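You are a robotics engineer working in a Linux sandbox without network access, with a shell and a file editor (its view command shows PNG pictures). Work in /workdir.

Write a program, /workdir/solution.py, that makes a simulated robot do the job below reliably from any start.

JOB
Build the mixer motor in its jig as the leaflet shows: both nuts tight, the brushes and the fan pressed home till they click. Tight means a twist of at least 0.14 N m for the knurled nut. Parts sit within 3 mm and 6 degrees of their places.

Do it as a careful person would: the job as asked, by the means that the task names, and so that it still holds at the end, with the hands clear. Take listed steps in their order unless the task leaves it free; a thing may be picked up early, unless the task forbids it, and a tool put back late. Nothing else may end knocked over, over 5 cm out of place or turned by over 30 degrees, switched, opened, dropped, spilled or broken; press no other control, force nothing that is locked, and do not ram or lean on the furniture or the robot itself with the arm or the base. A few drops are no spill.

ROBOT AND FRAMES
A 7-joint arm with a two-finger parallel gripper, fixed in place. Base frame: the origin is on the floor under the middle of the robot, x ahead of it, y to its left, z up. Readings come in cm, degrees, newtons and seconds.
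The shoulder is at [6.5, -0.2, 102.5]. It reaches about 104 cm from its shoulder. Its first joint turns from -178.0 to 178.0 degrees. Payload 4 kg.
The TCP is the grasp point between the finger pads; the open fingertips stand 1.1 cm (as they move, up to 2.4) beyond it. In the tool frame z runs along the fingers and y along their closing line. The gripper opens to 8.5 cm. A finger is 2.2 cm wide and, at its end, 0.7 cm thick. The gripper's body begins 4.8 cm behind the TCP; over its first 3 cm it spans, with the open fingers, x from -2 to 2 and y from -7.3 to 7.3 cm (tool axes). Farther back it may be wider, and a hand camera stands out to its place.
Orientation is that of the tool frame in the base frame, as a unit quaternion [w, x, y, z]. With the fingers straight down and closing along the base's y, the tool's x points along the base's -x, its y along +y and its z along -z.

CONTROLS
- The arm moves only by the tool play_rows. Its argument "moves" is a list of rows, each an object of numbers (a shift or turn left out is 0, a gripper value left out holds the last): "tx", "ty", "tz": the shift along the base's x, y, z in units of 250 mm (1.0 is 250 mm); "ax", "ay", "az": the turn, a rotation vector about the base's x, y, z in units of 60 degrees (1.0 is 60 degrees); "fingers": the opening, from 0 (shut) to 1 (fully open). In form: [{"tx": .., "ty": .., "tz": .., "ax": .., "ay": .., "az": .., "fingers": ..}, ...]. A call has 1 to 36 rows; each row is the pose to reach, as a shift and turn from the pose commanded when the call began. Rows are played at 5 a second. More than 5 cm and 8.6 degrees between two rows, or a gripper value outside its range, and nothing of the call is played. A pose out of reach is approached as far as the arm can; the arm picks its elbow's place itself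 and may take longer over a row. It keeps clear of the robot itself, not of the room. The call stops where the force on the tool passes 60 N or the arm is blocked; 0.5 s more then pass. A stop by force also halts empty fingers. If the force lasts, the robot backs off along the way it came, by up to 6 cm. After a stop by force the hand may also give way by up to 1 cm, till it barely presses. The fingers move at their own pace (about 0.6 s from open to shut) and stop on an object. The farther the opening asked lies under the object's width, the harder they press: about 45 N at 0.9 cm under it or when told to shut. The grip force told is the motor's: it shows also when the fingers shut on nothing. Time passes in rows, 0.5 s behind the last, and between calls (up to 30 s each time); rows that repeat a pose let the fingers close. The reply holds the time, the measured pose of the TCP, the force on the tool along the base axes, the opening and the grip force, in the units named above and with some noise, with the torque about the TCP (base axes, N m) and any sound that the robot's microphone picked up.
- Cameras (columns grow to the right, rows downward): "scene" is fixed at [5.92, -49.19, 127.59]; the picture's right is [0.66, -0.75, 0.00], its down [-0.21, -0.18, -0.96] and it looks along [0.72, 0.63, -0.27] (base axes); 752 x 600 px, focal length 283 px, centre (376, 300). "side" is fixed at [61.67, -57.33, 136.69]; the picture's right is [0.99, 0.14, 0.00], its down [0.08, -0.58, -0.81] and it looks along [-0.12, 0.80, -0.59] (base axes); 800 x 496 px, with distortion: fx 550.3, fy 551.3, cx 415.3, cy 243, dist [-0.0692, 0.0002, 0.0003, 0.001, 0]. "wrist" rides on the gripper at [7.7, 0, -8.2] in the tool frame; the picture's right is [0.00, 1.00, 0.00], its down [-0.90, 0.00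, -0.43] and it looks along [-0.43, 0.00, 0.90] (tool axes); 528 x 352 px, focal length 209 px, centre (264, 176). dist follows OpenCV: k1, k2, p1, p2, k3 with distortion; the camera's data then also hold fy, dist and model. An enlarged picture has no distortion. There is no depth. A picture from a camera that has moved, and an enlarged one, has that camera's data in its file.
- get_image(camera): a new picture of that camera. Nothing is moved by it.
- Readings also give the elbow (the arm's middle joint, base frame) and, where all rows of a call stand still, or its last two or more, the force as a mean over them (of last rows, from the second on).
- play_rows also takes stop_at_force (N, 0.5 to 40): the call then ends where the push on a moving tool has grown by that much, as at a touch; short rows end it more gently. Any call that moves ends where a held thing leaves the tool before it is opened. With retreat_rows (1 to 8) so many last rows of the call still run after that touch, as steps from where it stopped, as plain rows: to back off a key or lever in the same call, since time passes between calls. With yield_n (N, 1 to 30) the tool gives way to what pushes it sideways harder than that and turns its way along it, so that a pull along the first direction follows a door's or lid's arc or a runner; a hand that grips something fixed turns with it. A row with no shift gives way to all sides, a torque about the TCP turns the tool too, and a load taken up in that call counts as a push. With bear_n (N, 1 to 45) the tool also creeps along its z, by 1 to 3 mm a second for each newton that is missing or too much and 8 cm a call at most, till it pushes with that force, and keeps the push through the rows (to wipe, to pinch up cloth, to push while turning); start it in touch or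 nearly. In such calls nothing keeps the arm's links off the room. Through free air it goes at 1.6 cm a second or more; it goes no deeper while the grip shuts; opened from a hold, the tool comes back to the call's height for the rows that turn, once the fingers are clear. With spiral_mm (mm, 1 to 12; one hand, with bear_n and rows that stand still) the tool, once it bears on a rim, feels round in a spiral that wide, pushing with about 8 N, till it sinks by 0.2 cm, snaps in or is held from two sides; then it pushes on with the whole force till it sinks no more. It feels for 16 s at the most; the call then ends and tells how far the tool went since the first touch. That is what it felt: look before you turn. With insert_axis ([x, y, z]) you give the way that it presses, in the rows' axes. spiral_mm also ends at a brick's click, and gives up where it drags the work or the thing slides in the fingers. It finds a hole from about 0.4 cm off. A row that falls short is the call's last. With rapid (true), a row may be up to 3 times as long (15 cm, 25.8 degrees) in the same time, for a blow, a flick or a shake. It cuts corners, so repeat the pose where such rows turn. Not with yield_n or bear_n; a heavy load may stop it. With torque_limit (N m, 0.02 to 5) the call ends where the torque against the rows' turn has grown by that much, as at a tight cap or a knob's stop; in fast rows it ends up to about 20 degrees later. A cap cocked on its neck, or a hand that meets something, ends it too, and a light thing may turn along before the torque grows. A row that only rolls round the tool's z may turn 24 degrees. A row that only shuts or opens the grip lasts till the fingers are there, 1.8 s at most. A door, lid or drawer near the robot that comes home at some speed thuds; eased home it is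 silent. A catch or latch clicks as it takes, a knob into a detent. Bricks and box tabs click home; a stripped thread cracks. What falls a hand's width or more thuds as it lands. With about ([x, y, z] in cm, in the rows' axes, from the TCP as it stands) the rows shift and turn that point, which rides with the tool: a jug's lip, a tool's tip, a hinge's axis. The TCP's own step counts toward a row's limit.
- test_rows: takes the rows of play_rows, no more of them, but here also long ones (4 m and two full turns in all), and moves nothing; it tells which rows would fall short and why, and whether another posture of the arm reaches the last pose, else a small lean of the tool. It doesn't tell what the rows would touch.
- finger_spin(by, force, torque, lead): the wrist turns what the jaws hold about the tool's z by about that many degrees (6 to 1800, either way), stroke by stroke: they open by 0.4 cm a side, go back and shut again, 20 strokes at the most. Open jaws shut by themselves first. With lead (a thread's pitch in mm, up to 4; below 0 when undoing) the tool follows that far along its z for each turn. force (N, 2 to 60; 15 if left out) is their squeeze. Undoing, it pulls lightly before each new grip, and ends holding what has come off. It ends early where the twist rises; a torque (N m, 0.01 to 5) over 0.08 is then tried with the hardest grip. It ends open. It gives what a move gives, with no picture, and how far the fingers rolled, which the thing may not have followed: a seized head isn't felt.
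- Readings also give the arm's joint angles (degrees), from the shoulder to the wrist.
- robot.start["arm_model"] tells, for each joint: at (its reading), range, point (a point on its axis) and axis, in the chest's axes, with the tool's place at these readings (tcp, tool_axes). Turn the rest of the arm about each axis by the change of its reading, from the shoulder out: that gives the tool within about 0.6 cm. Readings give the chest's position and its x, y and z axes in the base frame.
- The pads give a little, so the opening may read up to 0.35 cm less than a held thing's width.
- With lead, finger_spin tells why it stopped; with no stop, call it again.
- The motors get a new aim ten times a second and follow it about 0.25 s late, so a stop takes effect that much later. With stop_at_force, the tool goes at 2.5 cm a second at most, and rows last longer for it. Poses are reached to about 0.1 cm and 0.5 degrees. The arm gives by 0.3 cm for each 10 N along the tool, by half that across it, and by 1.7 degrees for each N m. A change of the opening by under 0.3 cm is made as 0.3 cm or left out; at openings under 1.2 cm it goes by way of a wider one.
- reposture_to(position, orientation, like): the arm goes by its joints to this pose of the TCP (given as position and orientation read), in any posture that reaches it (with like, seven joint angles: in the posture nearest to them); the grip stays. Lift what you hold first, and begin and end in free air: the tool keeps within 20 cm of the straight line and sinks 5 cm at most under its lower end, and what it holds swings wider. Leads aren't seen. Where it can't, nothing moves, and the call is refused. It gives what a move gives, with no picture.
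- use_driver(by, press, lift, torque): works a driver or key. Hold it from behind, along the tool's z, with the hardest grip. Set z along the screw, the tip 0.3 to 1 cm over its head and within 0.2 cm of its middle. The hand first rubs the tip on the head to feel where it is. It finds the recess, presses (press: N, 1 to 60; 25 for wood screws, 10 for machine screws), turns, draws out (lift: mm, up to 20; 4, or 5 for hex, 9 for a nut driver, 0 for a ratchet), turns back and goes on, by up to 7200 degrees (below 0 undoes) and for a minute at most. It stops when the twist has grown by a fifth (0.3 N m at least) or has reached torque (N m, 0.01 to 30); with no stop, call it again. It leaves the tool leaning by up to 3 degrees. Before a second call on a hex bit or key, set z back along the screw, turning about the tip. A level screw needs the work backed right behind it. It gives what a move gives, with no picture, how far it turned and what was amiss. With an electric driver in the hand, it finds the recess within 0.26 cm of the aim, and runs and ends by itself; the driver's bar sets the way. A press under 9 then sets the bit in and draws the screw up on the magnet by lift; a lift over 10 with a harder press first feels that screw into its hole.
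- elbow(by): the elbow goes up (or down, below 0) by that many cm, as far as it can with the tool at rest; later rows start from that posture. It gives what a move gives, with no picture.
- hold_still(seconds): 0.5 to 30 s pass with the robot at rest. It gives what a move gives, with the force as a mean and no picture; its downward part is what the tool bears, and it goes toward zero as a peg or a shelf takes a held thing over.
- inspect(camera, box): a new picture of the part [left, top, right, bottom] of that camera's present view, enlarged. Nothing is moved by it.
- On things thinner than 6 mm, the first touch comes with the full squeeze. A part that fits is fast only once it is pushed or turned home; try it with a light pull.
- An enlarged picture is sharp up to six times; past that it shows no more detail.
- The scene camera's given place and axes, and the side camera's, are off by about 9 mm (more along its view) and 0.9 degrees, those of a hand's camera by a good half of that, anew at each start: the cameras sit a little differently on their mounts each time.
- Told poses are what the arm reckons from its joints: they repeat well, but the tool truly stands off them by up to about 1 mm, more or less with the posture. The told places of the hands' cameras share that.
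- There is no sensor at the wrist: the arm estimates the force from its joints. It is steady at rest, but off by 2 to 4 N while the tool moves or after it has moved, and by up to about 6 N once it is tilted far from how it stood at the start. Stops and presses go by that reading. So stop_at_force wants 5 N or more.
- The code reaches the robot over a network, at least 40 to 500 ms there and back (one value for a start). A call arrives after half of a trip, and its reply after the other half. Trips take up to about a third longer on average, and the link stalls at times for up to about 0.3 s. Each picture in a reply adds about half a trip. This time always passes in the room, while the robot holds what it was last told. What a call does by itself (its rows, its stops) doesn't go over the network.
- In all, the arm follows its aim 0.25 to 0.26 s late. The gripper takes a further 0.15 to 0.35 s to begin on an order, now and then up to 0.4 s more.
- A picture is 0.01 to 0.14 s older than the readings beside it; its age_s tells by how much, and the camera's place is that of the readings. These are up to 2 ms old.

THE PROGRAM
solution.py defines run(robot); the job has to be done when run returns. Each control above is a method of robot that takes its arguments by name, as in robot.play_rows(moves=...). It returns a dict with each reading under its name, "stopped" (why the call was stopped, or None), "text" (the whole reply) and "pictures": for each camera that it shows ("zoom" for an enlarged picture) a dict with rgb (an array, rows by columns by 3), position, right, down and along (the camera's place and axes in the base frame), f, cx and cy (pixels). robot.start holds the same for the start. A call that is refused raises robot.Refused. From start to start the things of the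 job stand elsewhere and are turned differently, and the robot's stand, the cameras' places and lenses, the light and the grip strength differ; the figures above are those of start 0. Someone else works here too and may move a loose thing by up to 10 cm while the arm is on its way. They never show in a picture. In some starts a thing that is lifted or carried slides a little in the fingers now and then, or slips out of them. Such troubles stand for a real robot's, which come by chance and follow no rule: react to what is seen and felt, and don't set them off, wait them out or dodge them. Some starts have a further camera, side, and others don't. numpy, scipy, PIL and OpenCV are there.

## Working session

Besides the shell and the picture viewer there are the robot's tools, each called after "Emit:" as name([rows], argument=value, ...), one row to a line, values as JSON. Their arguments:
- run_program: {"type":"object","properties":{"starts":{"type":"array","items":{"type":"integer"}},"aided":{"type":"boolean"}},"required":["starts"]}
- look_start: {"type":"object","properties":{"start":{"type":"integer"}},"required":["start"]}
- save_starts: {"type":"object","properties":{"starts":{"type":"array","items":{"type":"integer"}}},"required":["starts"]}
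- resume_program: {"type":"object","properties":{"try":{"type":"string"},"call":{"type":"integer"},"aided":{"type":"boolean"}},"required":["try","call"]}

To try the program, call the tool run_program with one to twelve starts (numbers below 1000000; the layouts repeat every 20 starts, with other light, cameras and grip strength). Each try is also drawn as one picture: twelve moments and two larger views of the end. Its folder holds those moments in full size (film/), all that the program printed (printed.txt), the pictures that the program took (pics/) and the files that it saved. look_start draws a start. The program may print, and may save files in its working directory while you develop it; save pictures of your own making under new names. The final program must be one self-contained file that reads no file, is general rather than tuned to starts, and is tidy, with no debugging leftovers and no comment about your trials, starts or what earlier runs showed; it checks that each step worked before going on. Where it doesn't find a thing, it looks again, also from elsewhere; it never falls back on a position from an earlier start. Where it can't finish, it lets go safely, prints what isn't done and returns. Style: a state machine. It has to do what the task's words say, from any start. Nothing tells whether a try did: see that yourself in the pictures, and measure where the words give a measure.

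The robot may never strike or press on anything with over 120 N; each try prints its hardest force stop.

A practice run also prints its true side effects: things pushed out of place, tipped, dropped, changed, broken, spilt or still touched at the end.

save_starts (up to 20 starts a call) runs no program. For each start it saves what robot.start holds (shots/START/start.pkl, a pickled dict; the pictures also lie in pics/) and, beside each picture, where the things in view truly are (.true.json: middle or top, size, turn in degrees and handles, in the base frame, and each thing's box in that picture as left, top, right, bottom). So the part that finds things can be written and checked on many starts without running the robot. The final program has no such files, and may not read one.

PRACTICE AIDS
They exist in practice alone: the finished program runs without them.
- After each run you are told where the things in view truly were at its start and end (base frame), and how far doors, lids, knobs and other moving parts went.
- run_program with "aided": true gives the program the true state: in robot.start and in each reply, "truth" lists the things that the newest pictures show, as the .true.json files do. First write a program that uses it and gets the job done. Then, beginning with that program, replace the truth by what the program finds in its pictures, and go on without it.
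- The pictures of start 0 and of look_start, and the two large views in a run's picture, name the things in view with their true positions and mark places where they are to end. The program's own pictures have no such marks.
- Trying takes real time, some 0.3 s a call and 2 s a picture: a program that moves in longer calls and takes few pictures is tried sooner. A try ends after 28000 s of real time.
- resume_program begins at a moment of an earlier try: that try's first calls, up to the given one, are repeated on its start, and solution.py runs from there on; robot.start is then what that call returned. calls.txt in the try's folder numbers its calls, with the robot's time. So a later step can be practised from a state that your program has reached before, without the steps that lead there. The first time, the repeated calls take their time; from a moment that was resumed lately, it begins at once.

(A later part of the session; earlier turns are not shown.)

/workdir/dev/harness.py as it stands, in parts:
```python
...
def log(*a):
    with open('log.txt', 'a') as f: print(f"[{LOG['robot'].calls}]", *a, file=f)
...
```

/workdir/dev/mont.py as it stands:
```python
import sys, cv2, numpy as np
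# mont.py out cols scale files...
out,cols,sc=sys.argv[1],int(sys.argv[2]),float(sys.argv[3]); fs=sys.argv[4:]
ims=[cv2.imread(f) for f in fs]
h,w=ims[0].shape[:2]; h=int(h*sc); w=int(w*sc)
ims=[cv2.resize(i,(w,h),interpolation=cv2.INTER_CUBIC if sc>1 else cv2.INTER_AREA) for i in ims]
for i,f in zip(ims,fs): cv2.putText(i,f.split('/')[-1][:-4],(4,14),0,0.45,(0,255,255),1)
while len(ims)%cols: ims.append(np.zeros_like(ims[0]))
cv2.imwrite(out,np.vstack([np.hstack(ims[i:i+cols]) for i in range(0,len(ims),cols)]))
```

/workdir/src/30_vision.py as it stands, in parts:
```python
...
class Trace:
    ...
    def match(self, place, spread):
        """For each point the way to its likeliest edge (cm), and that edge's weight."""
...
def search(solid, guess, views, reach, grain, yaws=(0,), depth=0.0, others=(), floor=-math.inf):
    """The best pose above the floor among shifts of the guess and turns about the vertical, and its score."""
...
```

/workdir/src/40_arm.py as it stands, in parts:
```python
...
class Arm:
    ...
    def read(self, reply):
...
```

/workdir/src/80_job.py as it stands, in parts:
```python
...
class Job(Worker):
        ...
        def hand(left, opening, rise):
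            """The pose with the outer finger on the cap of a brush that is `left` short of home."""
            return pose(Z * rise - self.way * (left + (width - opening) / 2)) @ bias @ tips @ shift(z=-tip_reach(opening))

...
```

```bash
cd /workdir && ./lg 048 44 0 999 "push\|anchor\|aimed" 170 | head -48; ./lg 047 43 0 999 "push\|anchor\|aimed" 170 | head -10
```

```text
[313] == choose sleeve t=0
[318] located sleeve share 0.44 at [39.12 32.26 73.42] moved [0.06 -0.14 0.44] rot [-21.93 2.68 3.03] TRUE [39.2, 32.3, 73.2] tilt 72 flat=False
[318] grasp kind=sleeve staging=True pitch=-100 hold=[-2.01 0.09 2.84] polar=[45.73 46.71 75.13 -3.77 14.65 -91.13]
[320] pre-grasp sleeve share 0.32 at [39.18 32.28 73.42] moved [0.06 0.02 -0.] rot [-0. -0.01 -0.14] 
[320] TROUBLE in pick: the sleeve is no longer there 
[320] == recover sleeve t=17
[320] == choose sleeve t=17
[326] located sleeve share 0.60 at [39.17 32.34 73.32] moved [0.05 0.08 -0.1] rot [16.18 -16.71 2.25] TRUE [39.2, 32.3, 73.2] tilt 72 flat=False
[326] grasp kind=sleeve staging=True pitch=-110 hold=[-2.02 0.3 2.46] polar=[45.32 45.82 75.15 5.78 -14.23 -86.78]
[328] pre-grasp sleeve share 0.55 at [39.11 32.32 73.32] moved [-0.06 -0.02 -0.] rot [-0.05 -0.01 0.8] 
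[333] closed width=1.23 want=1.20 force=[-0.9 -0.4 -0.4] err=[-0.04 0.01 0.1]
[334] in hand sleeve share 0.61 at [39.11 32.34 73.27] moved [-0. 0.03 -0.05] rot [-0.18 0.01 0.03] by=0.06 slid=[-0.06 -0.02 0.01] turn=[-0.04 0.05 -0.]
[335] == set_down sleeve t=40
[336] in hand sleeve share 0.65 at [39.12 32.35 77.26] moved [0.02 -0.04 3.93] rot [-0.32 -0.18 -0.03] by=0.03 slid=[-0.01 -0.02 -0.] turn=[-0.03 0.3 0.]
[336] set down back=False at=[23.76 54.89 74.87] polar=[72.07 57.71 74.87 7.38 19.16 -21.05]
[339] in hand sleeve share 0.70 at [24.01 55.12 75.65] moved [-15.09 22.71 -1.66] rot [-17.97 14.82 93.23] by=0.03 slid=[-0.01 -0. 0.01] turn=[-0.01 0.51 0.]
[343] in hand sleeve share 0.81 at [23.99 55.17 72.73] moved [0. 0.04 -2.9] rot [1.24 -1.06 -0.5] by=0.14 slid=[-0.03 -0.01 0.1] turn=[-0.01 1.71 0.]
[345] == choose sleeve t=57
[351] located sleeve share 0.70 at [24.22 55.1 72.62] moved [0.26 -0.08 -0.24] rot [-0.51 0.39 0.74] TRUE [24.2, 55.1, 72.6] tilt 90 flat=True
[351] grasp kind=sleeve staging=True pitch=-30 hold=[-1.76 0.28 4.52] polar=[72.56 55.78 74.4 -21.55 -55.99 -21.05]
[352] MOVED field coil [15.5, 49.2, 75.6] 0 from (16.2, 48.4, 75.6) tcp [21.43, 50.06, 79.16]
[353] STOP play_rows stopped in row 2: the force on the tool passed its limit at 77 N (the readings are from after the stop); the commanded pose is now the measured one
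[355] REPOSTURE joints=[70.6 18.9 -3.3 72.9 1.1 88.3 -23.2] how=[45. 0. -22.52]
[356] MOVED field coil [15.4, 49.6, 75.9] 9 from (15.0, 49.2, 75.6) tcp [20.94, 50.46, 79.55]
[357] STOP play_rows stopped in row 2: the arm was blocked (hand on something outside); the commanded pose is now the measured one
[357] MOVED field coil [13.5, 48.1, 75.6] 1 from (15.4, 49.6, 75.9) tcp [22.26, 50.64, 79.56]
[357] TROUBLE in pick: the arm fell short 
[357] == recover sleeve t=83
[357] == choose sleeve t=83
[364] located sleeve share 0.68 at [24.27 55.08 72.62] moved [0.06 -0.02 0.] rot [0. 0. -0.02] TRUE [24.2, 55.1, 72.6] tilt 90 flat=True
[364] grasp kind=sleeve staging=True pitch=60 hold=[-2.26 0.35 4.06] polar=[72.33 56.21 74.9 -10.68 -28.04 159.15]
[366] pre-grasp sleeve share 0.74 at [24.29 55.15 72.63] moved [0.01 0.07 0.01] rot [0.04 -0.03 0.] 
[370] closed width=1.20 want=1.20 force=[-1.7 0. 0.5] err=[-0.03 -0.01 -0.]
[371] in hand sleeve share 0.53 at [24.3 55.26 72.59] moved [0.01 0.11 -0.03] rot [0.05 0.04 0.16] by=0.09 slid=[-0.08 -0. 0.04] turn=[-0.01 -0.02 0.]
[372] == set_down sleeve t=107
[373] in hand sleeve share 0.83 at [24.35 55.23 76.63] moved [0.02 -0. 4.] rot [0.4 -0.27 0.16] by=0.06 slid=[0.01 -0. -0.03] turn=[-0.02 -0.48 -0.]
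[373] set down back=False at=[22.5 53.39 76.18] polar=[72.82 55.89 76.18 -22.38 -55.85 -21.45]
[374] MOVED field coil [11.5, 49.5, 75.6] 0 from (13.5, 48.2, 75.6) tcp [22.52, 53.42, 79.17]
[376] in hand sleeve share 0.84 at [23.97 55.2 77.07] moved [-0.39 -0.01 0.35] rot [79.76 100.29 -126.39] by=0.01 slid=[0.01 -0.01 -0.01] turn=[-0.02 0.02 -0.]
[379] JOINTS [51.6, 83.9, -55.0, 125.3, 150.3, 101.7, -137.2]
[380] in hand sleeve share 0.82 at [23.93 55.19 74.1] moved [0.03 0.04 -2.94] rot [-0. -0.02 -0.38] by=0.01 slid=[0.01 -0. -0.01] turn=[-0.03 -0.07 -0.]
[382] MOVED field coil [11.0, 49.0, 75.6] 0 from (11.5, 49.5, 75.6) tcp [20.05, 50.25, 78.35]
[382] == choose sleeve t=125
[389] located sleeve share 0.70 at [23.92 55.11 74.13] moved [0.03 -0.06 0.08] rot [-0.08 0.06 -0.] TRUE [23.9, 55.1, 74.1] tilt 180 flat=True
[389] grasp kind=sleeve staging=False pitch=0 hold=[0. 0. 4.29] polar=[71.98 57.96 76.32 0. -0. -0.]
[391] pre-grasp sleeve share 0.74 at [23.89 55.12 74.13] moved [-0.03 0.01 0.] rot [0.03 0.01 -0.] 
[396] closed width=1.20 want=1.20 force=[-0.7 0.2 0.] err=[-0. 0.12 0.06]
[397] in hand sleeve share 0.72 at [23.85 55.09 74.07] moved [-0.04 -0.03 -0.07] rot [0.04 -0.13 0.03] by=0.08 slid=[-0.08 -0.02 -0.] turn=[-0.02 0.07 -0.]
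[621] == take_stock brush t=0
[621] stock brus99.0 missing []
[621] == choose brush t=4
[626] located brush share 0.42 at [57.43 35.38 73.72] moved [-0.79 -0.76 1.2] rot [61.7 -65.54 -3.37] flat=False
[626] TROUBLE in plan: there is no way to grasp the brush 
[626] == recover brush t=10
[626] == choose brush t=10
[631] located brush share 0.54 at [57.48 35.41 73.72] moved [0.05 0.04 -0.] rot [0. -0. 89.84] flat=False
[631] TROUBLE in plan: there is no way to grasp the brush 
[631] == recover brush t=16
```

```bash
cd /workdir && grep -h "MOVED\|TROUBLE\|verified\|located" runs/045_start44/log.txt | head -16 | sed 's/  */ /g' | cut -c1-150; python dev/mont.py /tmp/m1.png 2 0.6 runs/048_start44/n0318_located.jpg runs/048_start44/n0351_located.jpg; ls runs/048_start44/film; head -5 runs/048_start44/calls.txt | cut -c1-200; sed -n 310,316p runs/048_start44/calls.txt | cut -c1-200
```

```text
[79] located lower bracket share 0.59 at [28.47 55.59 80.39] moved [ 0.01 -0.01 -0.21] rot [-0.01 0.01 0.13] TRUE [28.5, 55.6, 80.3] tilt 0 flat=True
[84] located upper bracket share 0.58 at [27.55 34.15 73.77] moved [-0.11 -0.05 -0.2 ] rot [-0. -0. -0.58] TRUE [27.6, 34.1, 73.7] tilt 0 flat=True
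[104] located lower bracket share 0.59 at [28.45 55.61 80.38] moved [-0.02 0.03 -0. ] rot [-0.01 -0.01 -0.21] TRUE [28.5, 55.6, 80.3] tilt 0 flat=True
[130] verified lower bracket share 0.63 at [31.71 38.79 81.43] moved [ 0.05 -0.01 0.05] rot [-0.04 0.02 0.12] TRUE [31.7, 38.8, 81.3] tilt 0 local=[-0
[135] located bearing share 0.64 at [42.76 29.34 73.78] moved [ 0.11 -0.06 -0.2 ] rot [ 0. -0. -5.09] TRUE [42.8, 29.3, 73.7] tilt 0 flat=True
[182] verified bearing share 0.67 at [31.71 38.79 75.23] moved [0. 0.01 0.15] rot [ 5.32 -4.02 0.01] TRUE [31.7, 38.8, 75.3] tilt 10 local=[ 0.01 -0.0
[187] located air baffle share 0.66 at [ 5.06 54.96 72.88] moved [-0. -0.04 -0. ] rot [-0. -0. 0.33] TRUE [5.1, 54.9, 72.8] tilt 0 flat=True
[200] TROUBLE in aim: the air baffle has slid in the fingers 
[222] verified air baffle share 0.64 at [31.67 38.8 77.47] moved [-0.03 0.02 -0.01] rot [-0.06 -0.01 1.01] TRUE [31.7, 38.8, 77.5] tilt 0 local=[0.04 
[228] located field coil share 0.50 at [16.2 48.4 75.63] moved [-0.06 0. 0.2 ] rot [-0. 0. -0.06] TRUE [16.2, 48.4, 75.6] tilt 0 flat=True
[264] verified field coil share 0.59 at [31.7 38.77 80.74] moved [-0.01 -0.02 -0.17] rot [-0.05 0.13 0.36] TRUE [31.7, 38.7, 80.9] tilt 0 local=[-0.01
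[269] located armature share 0.60 at [ 8.04 73.75 73.83] moved [-0.02 -0.05 0.03] rot [ 3.54 4.8 -0.1 ] TRUE [8.2, 73.8, 73.8] tilt 90 flat=True
[313] verified armature share 0.50 at [31.7 38.82 82.67] moved [-0.01 0.03 -0.01] rot [0.1 0.08 0. ] TRUE [31.7, 38.7, 82.6] tilt 0 local=[ 0.05 -0.02
[318] located sleeve share 0.50 at [38.39 31.64 72.06] moved [-0.67 -0.76 -0.92] rot [ 8.45 -8.52 2.58] TRUE [39.2, 32.3, 73.2] tilt 72 flat=False
[318] TROUBLE in plan: there is no way to grasp the sleeve 
[323] located sleeve share 0.46 at [38.33 31.59 72. ] moved [-0.05 -0.05 -0.06] rot [-17.53 16.41 0.47] TRUE [39.2, 32.3, 73.2] tilt 72 flat=False
00_0s.png
01_34s.png
02_66s.png
03_104s.png
04_179s.png
05_263s.png
06_386s.png
07_531s.png
08_742s.png
09_872s.png
10_1024s.png
11_1154s.png
1 5.6 s play_rows
2 6.0 s inspect
3 8.3 s play_rows
4 8.7 s inspect
5 10.9 s play_rows
310 623.2 s inspect
311 625.8 s play_rows
312 626.2 s inspect
313 628.2 s hold_still
314 632.5 s play_rows
315 632.9 s inspect
316 637.9 s play_rows
```

View /workdir/runs/048_start44/film.png

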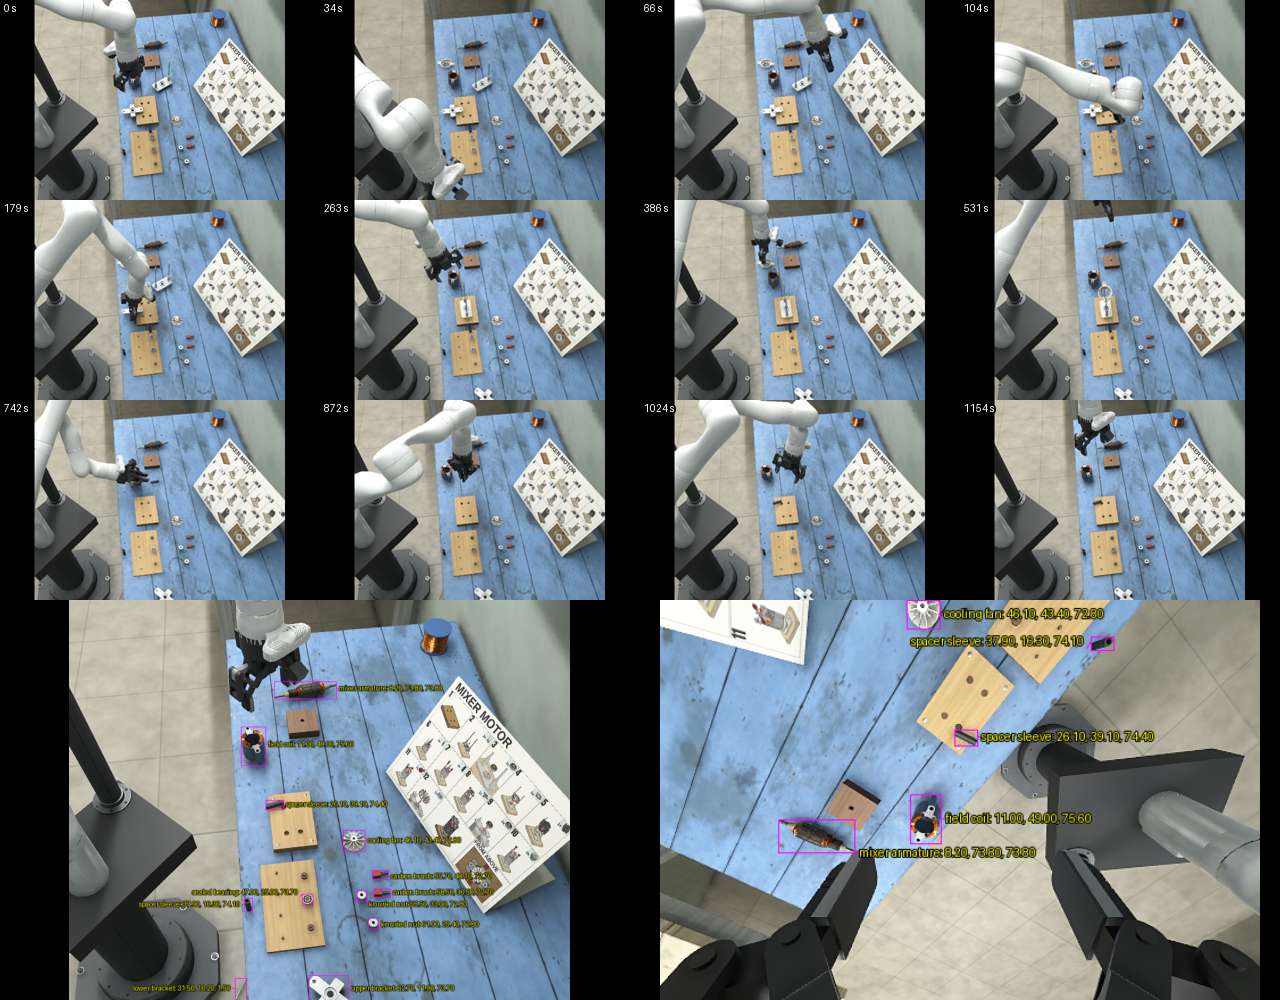

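```bash
cd /workdir && python - <<'E'
import re,glob,collections
D=collections.defaultdict(list)
for f in sorted(glob.glob('runs/04[2-5]_start*/log.txt')):
    for l in open(f):
        m=re.match(r'\[(\d+)\] verified (.*?) share ([\d.]+) at \[(.*?)\] moved \[(.*?)\].*TRUE \[(.*?)\] tilt (\d+).*tilt=([\d.]+)',l)
        if m:
            k=m[2]; z=float(m[6].split(',')[2]); k+=' up' if k=='bearing' and z>80 else ''
            D[k].append((f[5:8]+'/'+f.split('start')[1][:2],float(m[5].split()[2]),float(m[8]),z,int(m[7])))
for k,v in D.items():
    print(k,len(v),'dz',' '.join(f'{100*x[1]:.0f}' for x in v)); print('   tilt',' '.join(f'{x[2]:.0f}/{x[4]}' for x in v)); print('   z',dict(collections.Counter(x[3] for x in v)))
E
grep -H "MOVED" runs/04[2-5]_start*/log.txt | sed 's/runs.//; s/.log.txt//' | grep -v "start49" | cut -c1-140 | head -24; ./lg 045 44 140 182 "anchor\|aimed\|in hand" 130 | tail -22
```

```text
lower bracket 19 dz 6 8 6 4 8 5 6 8 6 3 7 8 8 5 6 6 7 6 11
   tilt 0/0 0/0 0/0 0/0 0/0 0/0 0/0 0/0 0/0 0/0 0/0 0/0 0/0 0/0 0/0 0/0 0/0 0/0 0/0
   z {81.3: 19}
bearing 20 dz -3 -0 -1 -4 -2 -2 -1 -3 0 -2 -4 7 -4 -3 15 -2 -2 -2 -3 -5
   tilt 1/0 1/0 1/0 1/0 1/0 1/0 1/0 0/0 2/3 1/0 0/0 3/14 1/0 1/0 7/10 0/0 1/0 0/0 1/0 1/0
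   z {75.1: 16, 75.2: 2, 75.4: 1, 75.3: 1}
air baffle 17 dz 7 2 1 3 1 2 4 3 2 -1 4 5 -1 1 4 3 4
   tilt 1/12 1/0 0/0 0/0 0/0 0/0 0/0 0/0 0/0 0/0 0/0 0/0 0/0 0/0 0/0 0/0 0/0
   z {76.9: 1, 77.5: 16}
field coil 16 dz -12 -15 -15 -15 -13 -14 -19 -16 -14 -18 -22 -17 -16 -13 -15 -13
   tilt 2/2 0/0 1/0 0/0 1/0 0/0 1/0 0/0 1/0 0/0 0/0 0/0 1/0 1/0 0/0 1/0
   z {81.0: 1, 80.9: 15}
armature 14 dz -4 1 1 -2 1 -10 11 -10 -4 -1 -3 -3 2 -4
   tilt 0/0 0/0 1/0 0/0 1/102 0/0 1/0 1/1 0/0 0/0 0/0 0/0 0/0 1/0
   z {82.6: 10, 86.4: 1, 82.7: 3}
sleeve 24 dz -10 -11 -6 -4 -9 -8 -8 -6 -10 2 -6 -13 -0 2 -5 -10 -2 -11 -9 -5 -8 -8 -8 -1
   tilt 0/0 0/0 0/0 0/0 1/0 0/0 0/0 1/0 0/0 1/0 0/0 1/0 1/0 0/0 1/0 0/0 1/0 0/0 0/0 0/0 0/0 0/0 0/0 1/0
   z {85.5: 24}
upper bracket 11 dz -8 -4 -1 -14 -12 -11 -6 -5 -4 -7 -13
   tilt 0/0 0/0 0/0 0/0 0/0 0/0 0/0 0/0 0/0 0/0 0/0
   z {86.9: 11}
bearing up 11 dz -2 -2 4 -3 -1 13 -2 -3 -5 2 7
   tilt 2/0 0/0 1/1 1/0 1/1 3/2 1/0 1/0 2/0 0/1 1/1
   z {88.8: 5, 88.9: 4, 89.0: 2}
nut 22 dz 7 -2 4 2 3 4 0 8 6 4 4 -0 5 7 4 3 6 2 -0 6 2 0
   tilt 2/0 1/0 1/0 1/0 2/0 2/0 1/0 3/0 3/0 1/0 1/0 2/0 1/0 2/0 0/0 1/0 2/0 1/0 0/0 1/0 2/0 1/0
   z {89.0: 22}
brush 21 dz 0 5 6 1 -4 3 3 4 10 9 -1 9 -9 -1 -2 4 6 13 -6 1 8
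   tilt 1/90 2/90 1/90 1/90 4/90 0/90 1/91 1/90 1/90 1/90 4/90 2/90 2/90 3/90 2/90 1/90 1/90 1/90 3/91 1/90 1/90
   z {86.0: 21}
fan 10 dz 11 9 13 8 12 8 10 9 10 7
   tilt 0/0 0/0 0/0 0/0 0/0 1/0 0/0 0/0 0/0 0/0
   z {90.9: 10}
042_start31:[160] MOVED air baffle [7.5, 76.8, 72.8] 0 from (4.5, 70.6, 72.8) tcp [4.41, 70.48, 79.21]
042_start32:[177] MOVED air baffle [17.6, 79.3, 72.8] 0 from (13.8, 71.1, 72.8) tcp [13.44, 70.73, 79.15]
042_start42:[187] MOVED field coil [13.2, 59.1, 75.6] 0 from (19.9, 60.4, 75.6) tcp [19.74, 60.46, 82.14]
042_start42:[392] MOVED upper bracket [53.1, 58.9, 73.8] 1 from (48.3, 54.6, 73.7) tcp [30.14, 44.95, 87.21]
042_start42:[393] MOVED mixer armature [52.3, 42.5, 73.8] 90 from (47.6, 51.8, 74.1) tcp [30.26, 44.84, 90.59]
042_start42:[393] MOVED knurled nut [38.9, 49.0, 73.0] 90 from (39.6, 50.1, 73.0) tcp [30.26, 44.84, 90.59]
042_start42:[393] MOVED carbon brush [51.7, 39.4, 72.7] 90 from (51.3, 40.3, 72.7) tcp [30.26, 44.84, 90.59]
043_start42:[299] MOVED sealed bearing [49.1, 29.8, 73.7] 0 from (31.6, 45.9, 75.1) tcp [25.68, 55.16, 89.5]
043_start42:[299] MOVED spacer sleeve [26.1, 40.5, 72.6] 90 from (47.8, 26.2, 74.9) tcp [25.68, 55.16, 89.5]
043_start42:[299] MOVED knurled nut [21.4, 44.7, 72.8] 0 from (39.6, 50.5, 72.8) tcp [25.68, 55.16, 89.5]
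043_start42:[299] MOVED carbon brush [58.5, 34.2, 72.7] 90 from (51.3, 40.3, 72.7) tcp [25.68, 55.16, 89.5]
043_start42:[306] MOVED sealed bearing [49.1, 29.8, 73.7] 0 from (31.6, 45.9, 75.1) tcp [26.33, 64.6, 79.32]
043_start42:[306] MOVED spacer sleeve [26.1, 40.5, 72.6] 90 from (47.8, 26.2, 74.9) tcp [26.33, 64.6, 79.32]
043_start42:[306] MOVED knurled nut [21.4, 44.7, 72.8] 0 from (39.6, 50.5, 72.8) tcp [26.33, 64.6, 79.32]
043_start42:[306] MOVED carbon brush [58.5, 34.2, 72.7] 90 from (51.3, 40.3, 72.7) tcp [26.33, 64.6, 79.32]
043_start42:[308] MOVED sealed bearing [49.1, 29.8, 73.7] 0 from (31.6, 45.9, 75.1) tcp [26.33, 64.6, 79.32]
043_start42:[308] MOVED spacer sleeve [26.1, 40.5, 72.6] 90 from (47.8, 26.2, 74.9) tcp [26.33, 64.6, 79.32]
043_start42:[308] MOVED knurled nut [21.4, 44.7, 72.8] 0 from (39.6, 50.5, 72.8) tcp [26.33, 64.6, 79.32]
043_start42:[308] MOVED carbon brush [58.5, 34.2, 72.7] 90 from (51.3, 40.3, 72.7) tcp [26.33, 64.6, 79.32]
043_start42:[310] MOVED sealed bearing [49.1, 29.8, 73.7] 0 from (31.6, 45.9, 75.1) tcp [26.28, 64.63, 82.31]
043_start42:[310] MOVED spacer sleeve [26.1, 40.5, 72.6] 90 from (47.8, 26.2, 74.9) tcp [26.28, 64.63, 82.31]
043_start42:[310] MOVED knurled nut [21.4, 44.7, 72.8] 0 from (39.6, 50.5, 72.8) tcp [26.28, 64.63, 82.31]
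043_start42:[310] MOVED carbon brush [58.5, 34.2, 72.7] 90 from (51.3, 40.3, 72.7) tcp [26.28, 64.63, 82.31]
043_start42:[312] MOVED sealed bearing [49.1, 29.8, 73.7] 0 from (31.6, 45.9, 75.1) tcp [26.28, 64.63, 82.31]
[144] placing cost=0.88 drop=0.16 polar=[56.59 45.95 77.79 -6.83 -34.73 -11.22]
[145] == aim lower bearing t=353
[156] inserted short=0.21 force=[-3. 0.4 -0.7] off=[-0.08 -0.01 0.21]
[156] push short=0.21 off=[0.08 0.01 0.] force=[-3. 0.4 -0.7] sound=[]
[157] push short=0.21 off=[0.04 -0.02 0.] force=[-4.1 -1.1 3.3] sound=[]
[158] push short=0.21 off=[0.04 -0.01 0.] force=[-5.9 -1.9 9.9] sound=[]
[160] == seat lower bearing t=370
[165] push short=0.40 off=[-0.03 -0.03 0.] force=[-1.4 1.1 -0.5] sound=[]
[166] push short=0.36 off=[0.08 0.02 0.] force=[-2.4 0.1 5.5] sound=[]
[167] push short=0.34 off=[0.12 0.06 0.] force=[-4.9 -0.8 11.] sound=[]
[168] push short=0.34 off=[0.11 0.06 -0.] force=[-6.5 -2.7 16.] sound=[]
[169] push short=0.30 off=[0.11 0.09 -0.] force=[-8.1 -5.1 20.5] sound=[]
[170] push short=0.22 off=[0.12 0.1 -0.] force=[-10. -7.7 27.3] sound=[]
[171] push short=0.11 off=[0.12 0.15 -0.] force=[-12.1 -12. 32.8] sound=[]
[172] push short=0.11 off=[0.11 0.15 -0.] force=[-13.4 -12.7 34.4] sound=[]
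[173] seated off=[-0.05 -0.18 0.18]
[175] JOINTS [33.1, 33.7, -34.6, 93.8, -158.5, -59.2, 92.4]
[176] JOINTS [33.1, 33.7, -34.5, 93.9, -158.6, -59.2, 92.0]
[178] JOINTS [31.0, 23.2, -39.5, 71.6, -165.2, -90.3, 98.2]
[179] REPOSTURE joints=[58.1 18.7 4.2 72.9 -1.4 88.5 91.5] how=[45. 0. 90.]
[182] verified bearing share 0.67 at [31.71 38.79 75.23] moved [0. 0.01 0.15] rot [5.32 -4.02 0.01] TRUE [31.7, 38.8, 75.3] tilt 1
[182] == choose air baffle t=399
```

```bash
cd /workdir && python - <<'E'
import re,glob
for f in sorted(glob.glob('runs/04[2-5]_start*/log.txt')):
    L=open(f).read(); i=L.find('== bring lower bearing'); j=L.find('== choose air baffle')
    if i<0 or j<0: continue
    S=L[i:j]; k=S.rfind('== bring lower bearing'); S=S[k:]
    a,b=S.split('== seat')[:2]
    def pushes(t): return ' '.join(f"{float(m[1]):.2f}@{float(m[2].split()[2]):.0f}" for m in re.finditer(r'push short=([-\d.]+) .*?force=\[(.*?)\]',t))
    ih=re.findall(r'in hand.*?slid=\[(.*?)\] turn=\[(.*?)\]',S)
    tot=[round(sum(float(x[1].split()[k]) for x in ih),1) for k in range(3)]; sl=[round(sum(float(x[0].split()[k]) for x in ih),2) for k in range(3)]
    v=re.search(r'TRUE \[(.*?)\] tilt (\d+)',S); ins=re.search(r'inserted short=([-\d.]+).*off=\[(.*?)\]',S); fo=re.findall(r'force=\[(.*?)\]',b)[-1]
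    print(f[5:8],f.split('start')[1][:2],'T',v[1].split(',')[2],v[2],'slid',sl,'turn',tot,'ins',ins[2].replace('  ',' '),'|',pushes(a),'|',pushes(b),'F',fo)
E
python dev/mont.py /tmp/m1.png 2 0.62 runs/045_start44/n0182_verified.jpg $(ls runs/045_start44/n01[45]*inhand.jpg | head -4)
```

```text
042 30 T  75.1 0 slid [0, 0, 0] turn [0, 0, 0] ins -0.04 -0.  0.13 | 0.13@-2 0.12@2 0.12@8 0.12@9 | 0.38@-2 0.37@3 0.36@7 0.19@10 0.08@12 0.04@17 0.01@22 0.01@26 0.01@32 -0.00@36 -0.00@40 F -8.7 -8.7 39.8
042 31 T  75.1 0 slid [0, 0, 0] turn [0, 0, 0] ins -0.01 0.03 0.24 | 0.24@1 0.24@5 0.24@10 0.24@12 | 0.46@-0 0.45@4 0.44@7 0.44@11 0.25@13 0.14@16 0.14@19 0.06@23 0.06@25 0.05@31 0.04@35 0.04@40 0.04@40 0.03@42 F -2.6 -5.5 42.1
042 32 T  75.1 0 slid [0, 0, 0] turn [0, 0, 0] ins  0.02 -0.01 0.17 | 0.17@1 0.17@6 0.17@10 0.17@12 | 0.25@-1 0.16@1 0.06@5 0.05@5 0.04@14 0.03@18 0.02@21 0.02@26 0.01@30 0.02@36 0.02@40 F  -4.3 -10.5  40.1
042 33 T  75.1 0 slid [0, 0, 0] turn [0, 0, 0] ins -0.02 -0.03 0.11 | 0.11@0 0.10@7 0.10@10 0.09@12 | 0.40@1 0.37@5 0.18@5 0.07@10 0.06@15 0.05@18 0.05@25 0.04@28 0.04@32 0.03@38 0.05@3 0.04@7 0.03@12 0.03@16 0.02@23 0.02@26 0.01@32 0.01@36 0.01@40 -0.00@44 F -16.6  -2.2  43.9
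042 34 T  75.1 0 slid [0, 0, 0] turn [0, 0, 0] ins -0.06 -0.01 0.11 | 0.11@-4 0.11@-0 0.11@6 0.11@7 | 0.29@-1 0.27@2 0.21@7 0.00@7 -0.01@12 -0.01@16 -0.02@22 -0.02@26 -0.03@32 -0.03@35 -0.04@41 F  0.4 -8.2 41.4
042 35 T  75.1 0 slid [0, 0, 0] turn [0, 0, 0] ins 0.  0.05 0.11 | 0.11@1 0.11@6 0.11@13 | 0.37@-0 0.36@5 0.36@12 0.35@16 0.35@22 0.33@27 0.31@31 0.29@37 0.28@41 0.27@41 -0.07@30 -0.14@34 -0.15@37 -0.10@42 F -5.1  1.7 42.5
042 41 T  75.1 0 slid [0, 0, 0] turn [0, 0, 0] ins 0.03 0.02 0.24 | 0.24@-1 0.24@4 0.24@8 0.23@11 | 0.42@-1 0.41@2 0.40@10 0.08@7 0.07@13 0.07@16 0.06@20 0.06@25 0.05@29 0.04@35 0.04@38 0.04@42 F -12.4  -6.7  42. 
042 42 T  75.1 0 slid [0, 0, 0] turn [0, 0, 0] ins -0.01 0.01 0.23 | 0.23@2 0.22@5 0.17@10 0.13@13 | 0.14@1 0.13@4 0.03@8 0.03@11 0.02@17 0.02@20 0.01@26 0.01@30 0.01@35 0.01@38 0.00@44 F -4.8 -7.8 43.8Traceback (most recent call last):
  File "<stdin>", line 6, in <module>
ValueError: not enough values to unpack (expected 2, got 1)
```

View /tmp/m1.png

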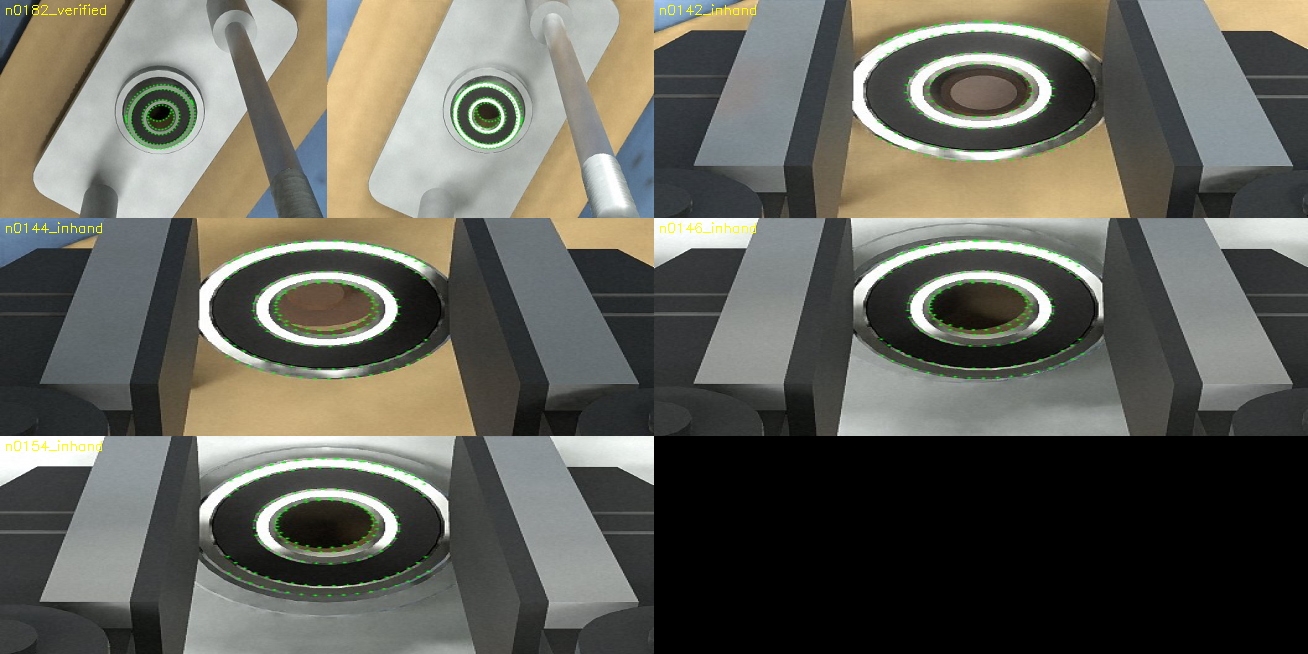

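```bash
cd /workdir && cat > dev/t_bear.py <<'E'
import re,glob,sys
for f in sorted(glob.glob(f'runs/{sys.argv[1]}_start*/log.txt')):
    L=open(f).read(); i=L.find('== pick lower bearing'); j=L.find('== choose air baffle')
    if i<0 or j<0: continue
    S=L[i:j]; k=S.rfind('== pick lower bearing'); S=S[k:]
    if '== seat' not in S: continue
    a,b=S.split('== seat')[:2]
    def pushes(t): return ' '.join(f"{100*float(m[1]):.0f}@{float(m[2].split()[2]):.0f}" for m in re.finditer(r'push short=([-\d.]+) .*?force=\[(.*?)\]',t))
    ih=re.findall(r'in hand.*?slid=\[(.*?)\] turn=\[(.*?)\]',S)
    sl=' '.join(f"({100*float(x[0].split()[0]):.0f},{100*float(x[0].split()[2]):.0f},{float(x[1].split()[1]):.1f})" for x in ih)
    v=re.findall(r'TRUE \[(.*?)\] tilt (\d+)',S); ins=re.search(r'inserted short=([-\d.]+).*off=\[(.*?)\]',S); w=re.search(r'closed width=([\d.]+).*err=\[(.*?)\]',S)
    print(f.split('start')[1].split('/')[0],'T',[(x[0].split(',')[2].strip(),x[1]) for x in v],'w',w[1],w[2].split()[2],sl,'|',pushes(a),'|',pushes(b))
E
python dev/t_bear.py 045; grep -h "grasp kind=bearing" runs/045_start*/log.txt | grep "pitch=35" | head -3 | cut -c1-150
```

```text
30 T [('75.1', '0')] w 2.21 -0.05 (-4,-3,-0.0) (-12,20,-0.8) (-5,5,0.2) (-0,-4,0.8) | 16@-1 16@2 15@7 15@9 15@11 | 41@-1 41@3 40@9 39@12 38@17 35@20 35@24 33@30 33@34 33@34 31@36 30@34 30@33 30@34 29@34 29@33 29@35 28@35 27@35 26@36 4@32
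33 T [('75.1', '0')] w 2.11 -0. (-3,-2,0.0) (-12,19,-0.7) (-5,4,0.3) (1,-3,0.4) | 11@-0 11@5 11@9 11@11 | 44@0 42@4 37@10 24@11 8@13 6@17 5@20 1@25
34 T [('75.4', '14')] w 2.13 0.09 (1,1,0.0) (-11,17,-0.5) (-3,4,-0.1) (1,-1,0.1) | 11@-3 11@3 11@7 11@8 | 36@-1 35@3 33@9 30@13 28@17 16@22 16@26 15@33 15@35
42 T [('75.1', '0')] w 2.20 -0.03 (6,4,0.0) (-4,12,-1.0) (-13,13,0.3) (-3,1,0.2) (-3,1,0.4) (-2,2,0.0) | 11@2 11@6 9@11 8@12 8@14 | 38@1 38@5 37@10 21@12 20@16 5@19 5@24
43 T [('75.1', '0')] w 2.20 -0.03 (1,1,0.0) (-6,10,-0.3) (-13,11,0.4) (-5,-1,1.1) (-3,-2,0.8) (-4,1,0.6) | 15@-1 14@4 14@8 14@10 | 42@2 37@6 34@6 33@11 4@9 4@13 3@16 3@20 2@23
44 T [('75.3', '10')] w 2.16 0.01 (-0,0,0.0) (-9,12,-0.4) (-4,4,0.2) (-1,4,-0.2) | 21@-1 21@3 21@10 | 40@-0 36@6 34@11 34@16 30@20 22@27 11@33 11@34
45 T [('75.1', '0')] w 2.20 -0.04 (2,2,0.0) (-6,3,0.7) (-2,-2,0.7) (2,-5,0.3) | 40@1 39@4 39@9 39@11 38@13 | 37@-0 36@4 35@8 33@11 22@14 3@15 2@20
46 T [('75.1', '0')] w 2.13 0. (0,1,0.0) (-19,18,1.0) (-5,1,0.8) (-3,3,0.2) | 19@-0 19@5 18@9 16@11 | 16@0 14@4 12@10 1@11 1@15 -0@21
47 T [('75.1', '0')] w 2.20 0.01 (-1,-1,0.0) (-8,7,0.5) (-7,8,0.4) (-1,-1,0.3) | 12@0 12@6 12@10 12@11 | 29@1 27@5 12@6 4@11 4@16 3@20 3@25
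48 T [('75.1', '0')] w 2.16 0.03 (2,1,-0.0) (-12,19,-0.3) (-2,2,0.2) (-2,2,0.3) | 11@-3 11@2 9@7 3@9 | 16@-2 11@3 -1@7 -2@11 -3@16 -4@20
49 T [('75.2', '0')] w 2.13 -0.09 (-4,-3,-0.0) (-12,17,0.1) (-7,5,0.4) (-4,2,0.4) | 5@0 5@4 4@8 4@11 | 16@-1 17@2 11@6 -1@9 -2@14 -3@17 -3@22
[108] grasp kind=bearing staging=False pitch=35 hold=[-0.39 -0.48  2.89] polar=[ 31.81  52.29  76.26   9.16 -33.78  15.17]
[104] grasp kind=bearing staging=False pitch=35 hold=[-0.6   0.13  2.89] polar=[ 35.61  45.03  76.22 -24.99 -24.51 -45.55]
[106] grasp kind=bearing staging=False pitch=35 hold=[-0.57 -0.24  2.89] polar=[ 50.2   48.65  76.27 -17.69 -30.2  -30.36]
```

```bash
cd /workdir && sed -e 's/== pick lower bearing/== pick upper bearing/g; s/== choose air baffle/== choose nut/' dev/t_bear.py > dev/t_bear2.py && python dev/t_bear2.py '04[25]'; grep -h "verified fan" runs/04[25]_start*/log.txt | sed 's/.*TRUE//' | cut -c1-70 | head -4; grep -h "verified armature" runs/04[25]_start*/log.txt | sed 's/.*TRUE//' | cut -c1-70 | head -14
```

```text
31 T [('88.8', '0')] w 2.16 -0.03  | 285@-1 287@5 286@8 286@10 | 284@1 285@2 285@7 280@11 277@15 275@19 274@22 270@24 248@26 189@25 129@26 79@25 56@26 33@26 3@25 -5@27 -5@31 -5@36 -5@40 -4@44
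32 T [('88.8', '0')] w 2.16 0.03  | 262@0 261@3 261@7 263@11 260@12 | 264@-0 263@5 263@9 263@12 256@15 232@16 179@16 125@16 61@16 42@16 14@15 -3@17 -3@20 -4@25 -4@28 -4@32 -4@36 -4@40 -4@42
41 T [('88.9', '1')] w 2.12 0.03  | 279@0 279@4 280@8 278@12 | 286@3 284@5 286@9 286@13 285@18 284@21 279@24 275@27 267@28 243@28 195@29 137@29 80@31 50@29 27@28 1@28 1@30 1@35 1@38 0@43
30 T [('88.8', '0')] w 2.21 0.01 (-3,0,0.1) (-6,2,1.1) (3,3,-0.9) (0,1,-0.2) | 269@1 269@4 267@8 267@11 267@12 | 267@1 267@4 270@8 268@10 266@15 265@16 242@18 183@18 128@19 78@17 54@18 31@17 -4@19 -9@23
33 T [('88.9', '1')] w 2.18 -0.03 (-4,0,0.1) (-3,1,0.5) (-1,1,-0.0) (-1,1,-0.1) | 273@-0 273@3 273@7 272@10 273@11 | 274@1 274@3 274@7 273@10 272@14 272@17 261@19 233@19 183@20 131@20 69@20 45@19 23@19 -3@20 -3@23
34 T [('89.0', '2')] w 2.20 0.01 (0,0,0.0) (-2,1,0.2) (-1,2,0.0) (-1,1,-0.0) | 284@1 284@4 283@9 283@12 283@13 | 276@4 277@7 276@10 276@13 275@17 275@20 272@24 268@26 265@29 242@29 196@29 154@29 106@28 79@28 59@28 36@29 7@29
43 T [('88.8', '0')] w 2.16 -0.03 (-3,0,0.0) (-7,-0,1.4) (2,3,-0.7) (0,1,-0.2) | 270@0 270@5 270@8 271@10 269@12 | 273@1 272@3 272@7 272@10 269@14 258@15 223@16 177@16 126@15 74@15 39@16 16@16 -3@17 -3@20 -3@22
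45 T [('88.9', '0')] w 2.16 0.04 (1,0,0.0) (-2,2,0.2) (-0,2,-0.2) (-0,1,-0.1) | 279@-0 278@3 279@8 282@9 282@11 | 280@-0 280@3 279@8 279@12 277@15 272@18 270@21 249@22 197@21 139@22 87@21 60@22 33@22 11@23 -5@25
46 T [('88.8', '0')] w 2.16 0.03 (2,0,0.1) (-5,4,1.0) (2,4,-0.8) (0,1,-0.3) | 260@-2 260@1 259@5 259@10 | 270@-1 271@1 272@5 270@9 271@14 270@19 265@23 248@21 191@24 141@22 80@22 58@21 33@22 11@22 -8@26
47 T [('88.9', '1')] w 2.20 0.01 (-1,0,0.0) (0,1,-0.3) (-2,3,0.2) (-1,1,-0.1) | 284@-1 282@2 280@6 280@9 281@10 | 282@1 282@4 284@7 282@11 282@16 279@18 276@20 273@25 258@26 238@28 204@27 162@27 119@26 73@28 40@28 26@29 -2@30
48 T [('89.0', '1')] w 2.21 -0.03 (5,0,0.0) (-2,1,0.3) (-0,1,-0.2) (-0,1,-0.1) | 281@-0 280@5 280@9 279@10 279@12 | 275@1 275@4 275@7 274@10 274@15 271@18 270@21 258@24 236@24 177@26 131@24 77@24 49@24 23@25 4@24
 [35.2, 42.3, 90.9] tilt 0 local=[-0.05  0.06 17.11] tilt=0.03
 [38.7, 38.8, 90.9] tilt 0 local=[ 0.08  0.02 17.09] tilt=0.07
 [35.2, 42.3, 90.9] tilt 0 local=[ 0.02 -0.05 17.13] tilt=0.41
 [38.7, 38.8, 90.9] tilt 0 local=[ 0.06 -0.07 17.08] tilt=0.10
 [35.3, 42.3, 82.6] tilt 0 local=[-0.06  0.04  0.76] tilt=0.32
 [38.8, 38.8, 82.6] tilt 0 local=[-0.03  0.01  0.81] tilt=0.22
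 [28.2, 49.4, 82.6] tilt 0 local=[0.03 0.21 0.81] tilt=0.83
 [35.3, 42.3, 82.6] tilt 0 local=[-0.01 -0.03  0.78] tilt=0.16
 [34.3, 47.2, 86.4] tilt 102 local=[-0.13  0.18  0.81] tilt=1.20
 [38.8, 38.7, 82.7] tilt 0 local=[0.08 0.05 0.7 ] tilt=0.43
 [44.8, 40.1, 82.6] tilt 0 local=[ 0.2  -0.    0.91] tilt=0.80
 [28.1, 49.3, 82.7] tilt 1 local=[ 0.19 -0.05  0.71] tilt=1.02
 [35.3, 49.4, 82.6] tilt 0 local=[0.   0.01 0.76] tilt=0.14
 [31.7, 38.7, 82.6] tilt 0 local=[ 0.05 -0.02  0.79] tilt=0.11
 [38.7, 38.8, 82.6] tilt 0 local=[-0.01  0.04  0.77] tilt=0.26
 [38.8, 38.7, 82.6] tilt 0 local=[-0.08  0.1   0.77] tilt=0.45
 [35.2, 42.3, 82.6] tilt 0 local=[-0.02  0.    0.82] tilt=0.10
 [42.3, 35.2, 82.7] tilt 0 local=[ 0.17 -0.12  0.76] tilt=1.03
```

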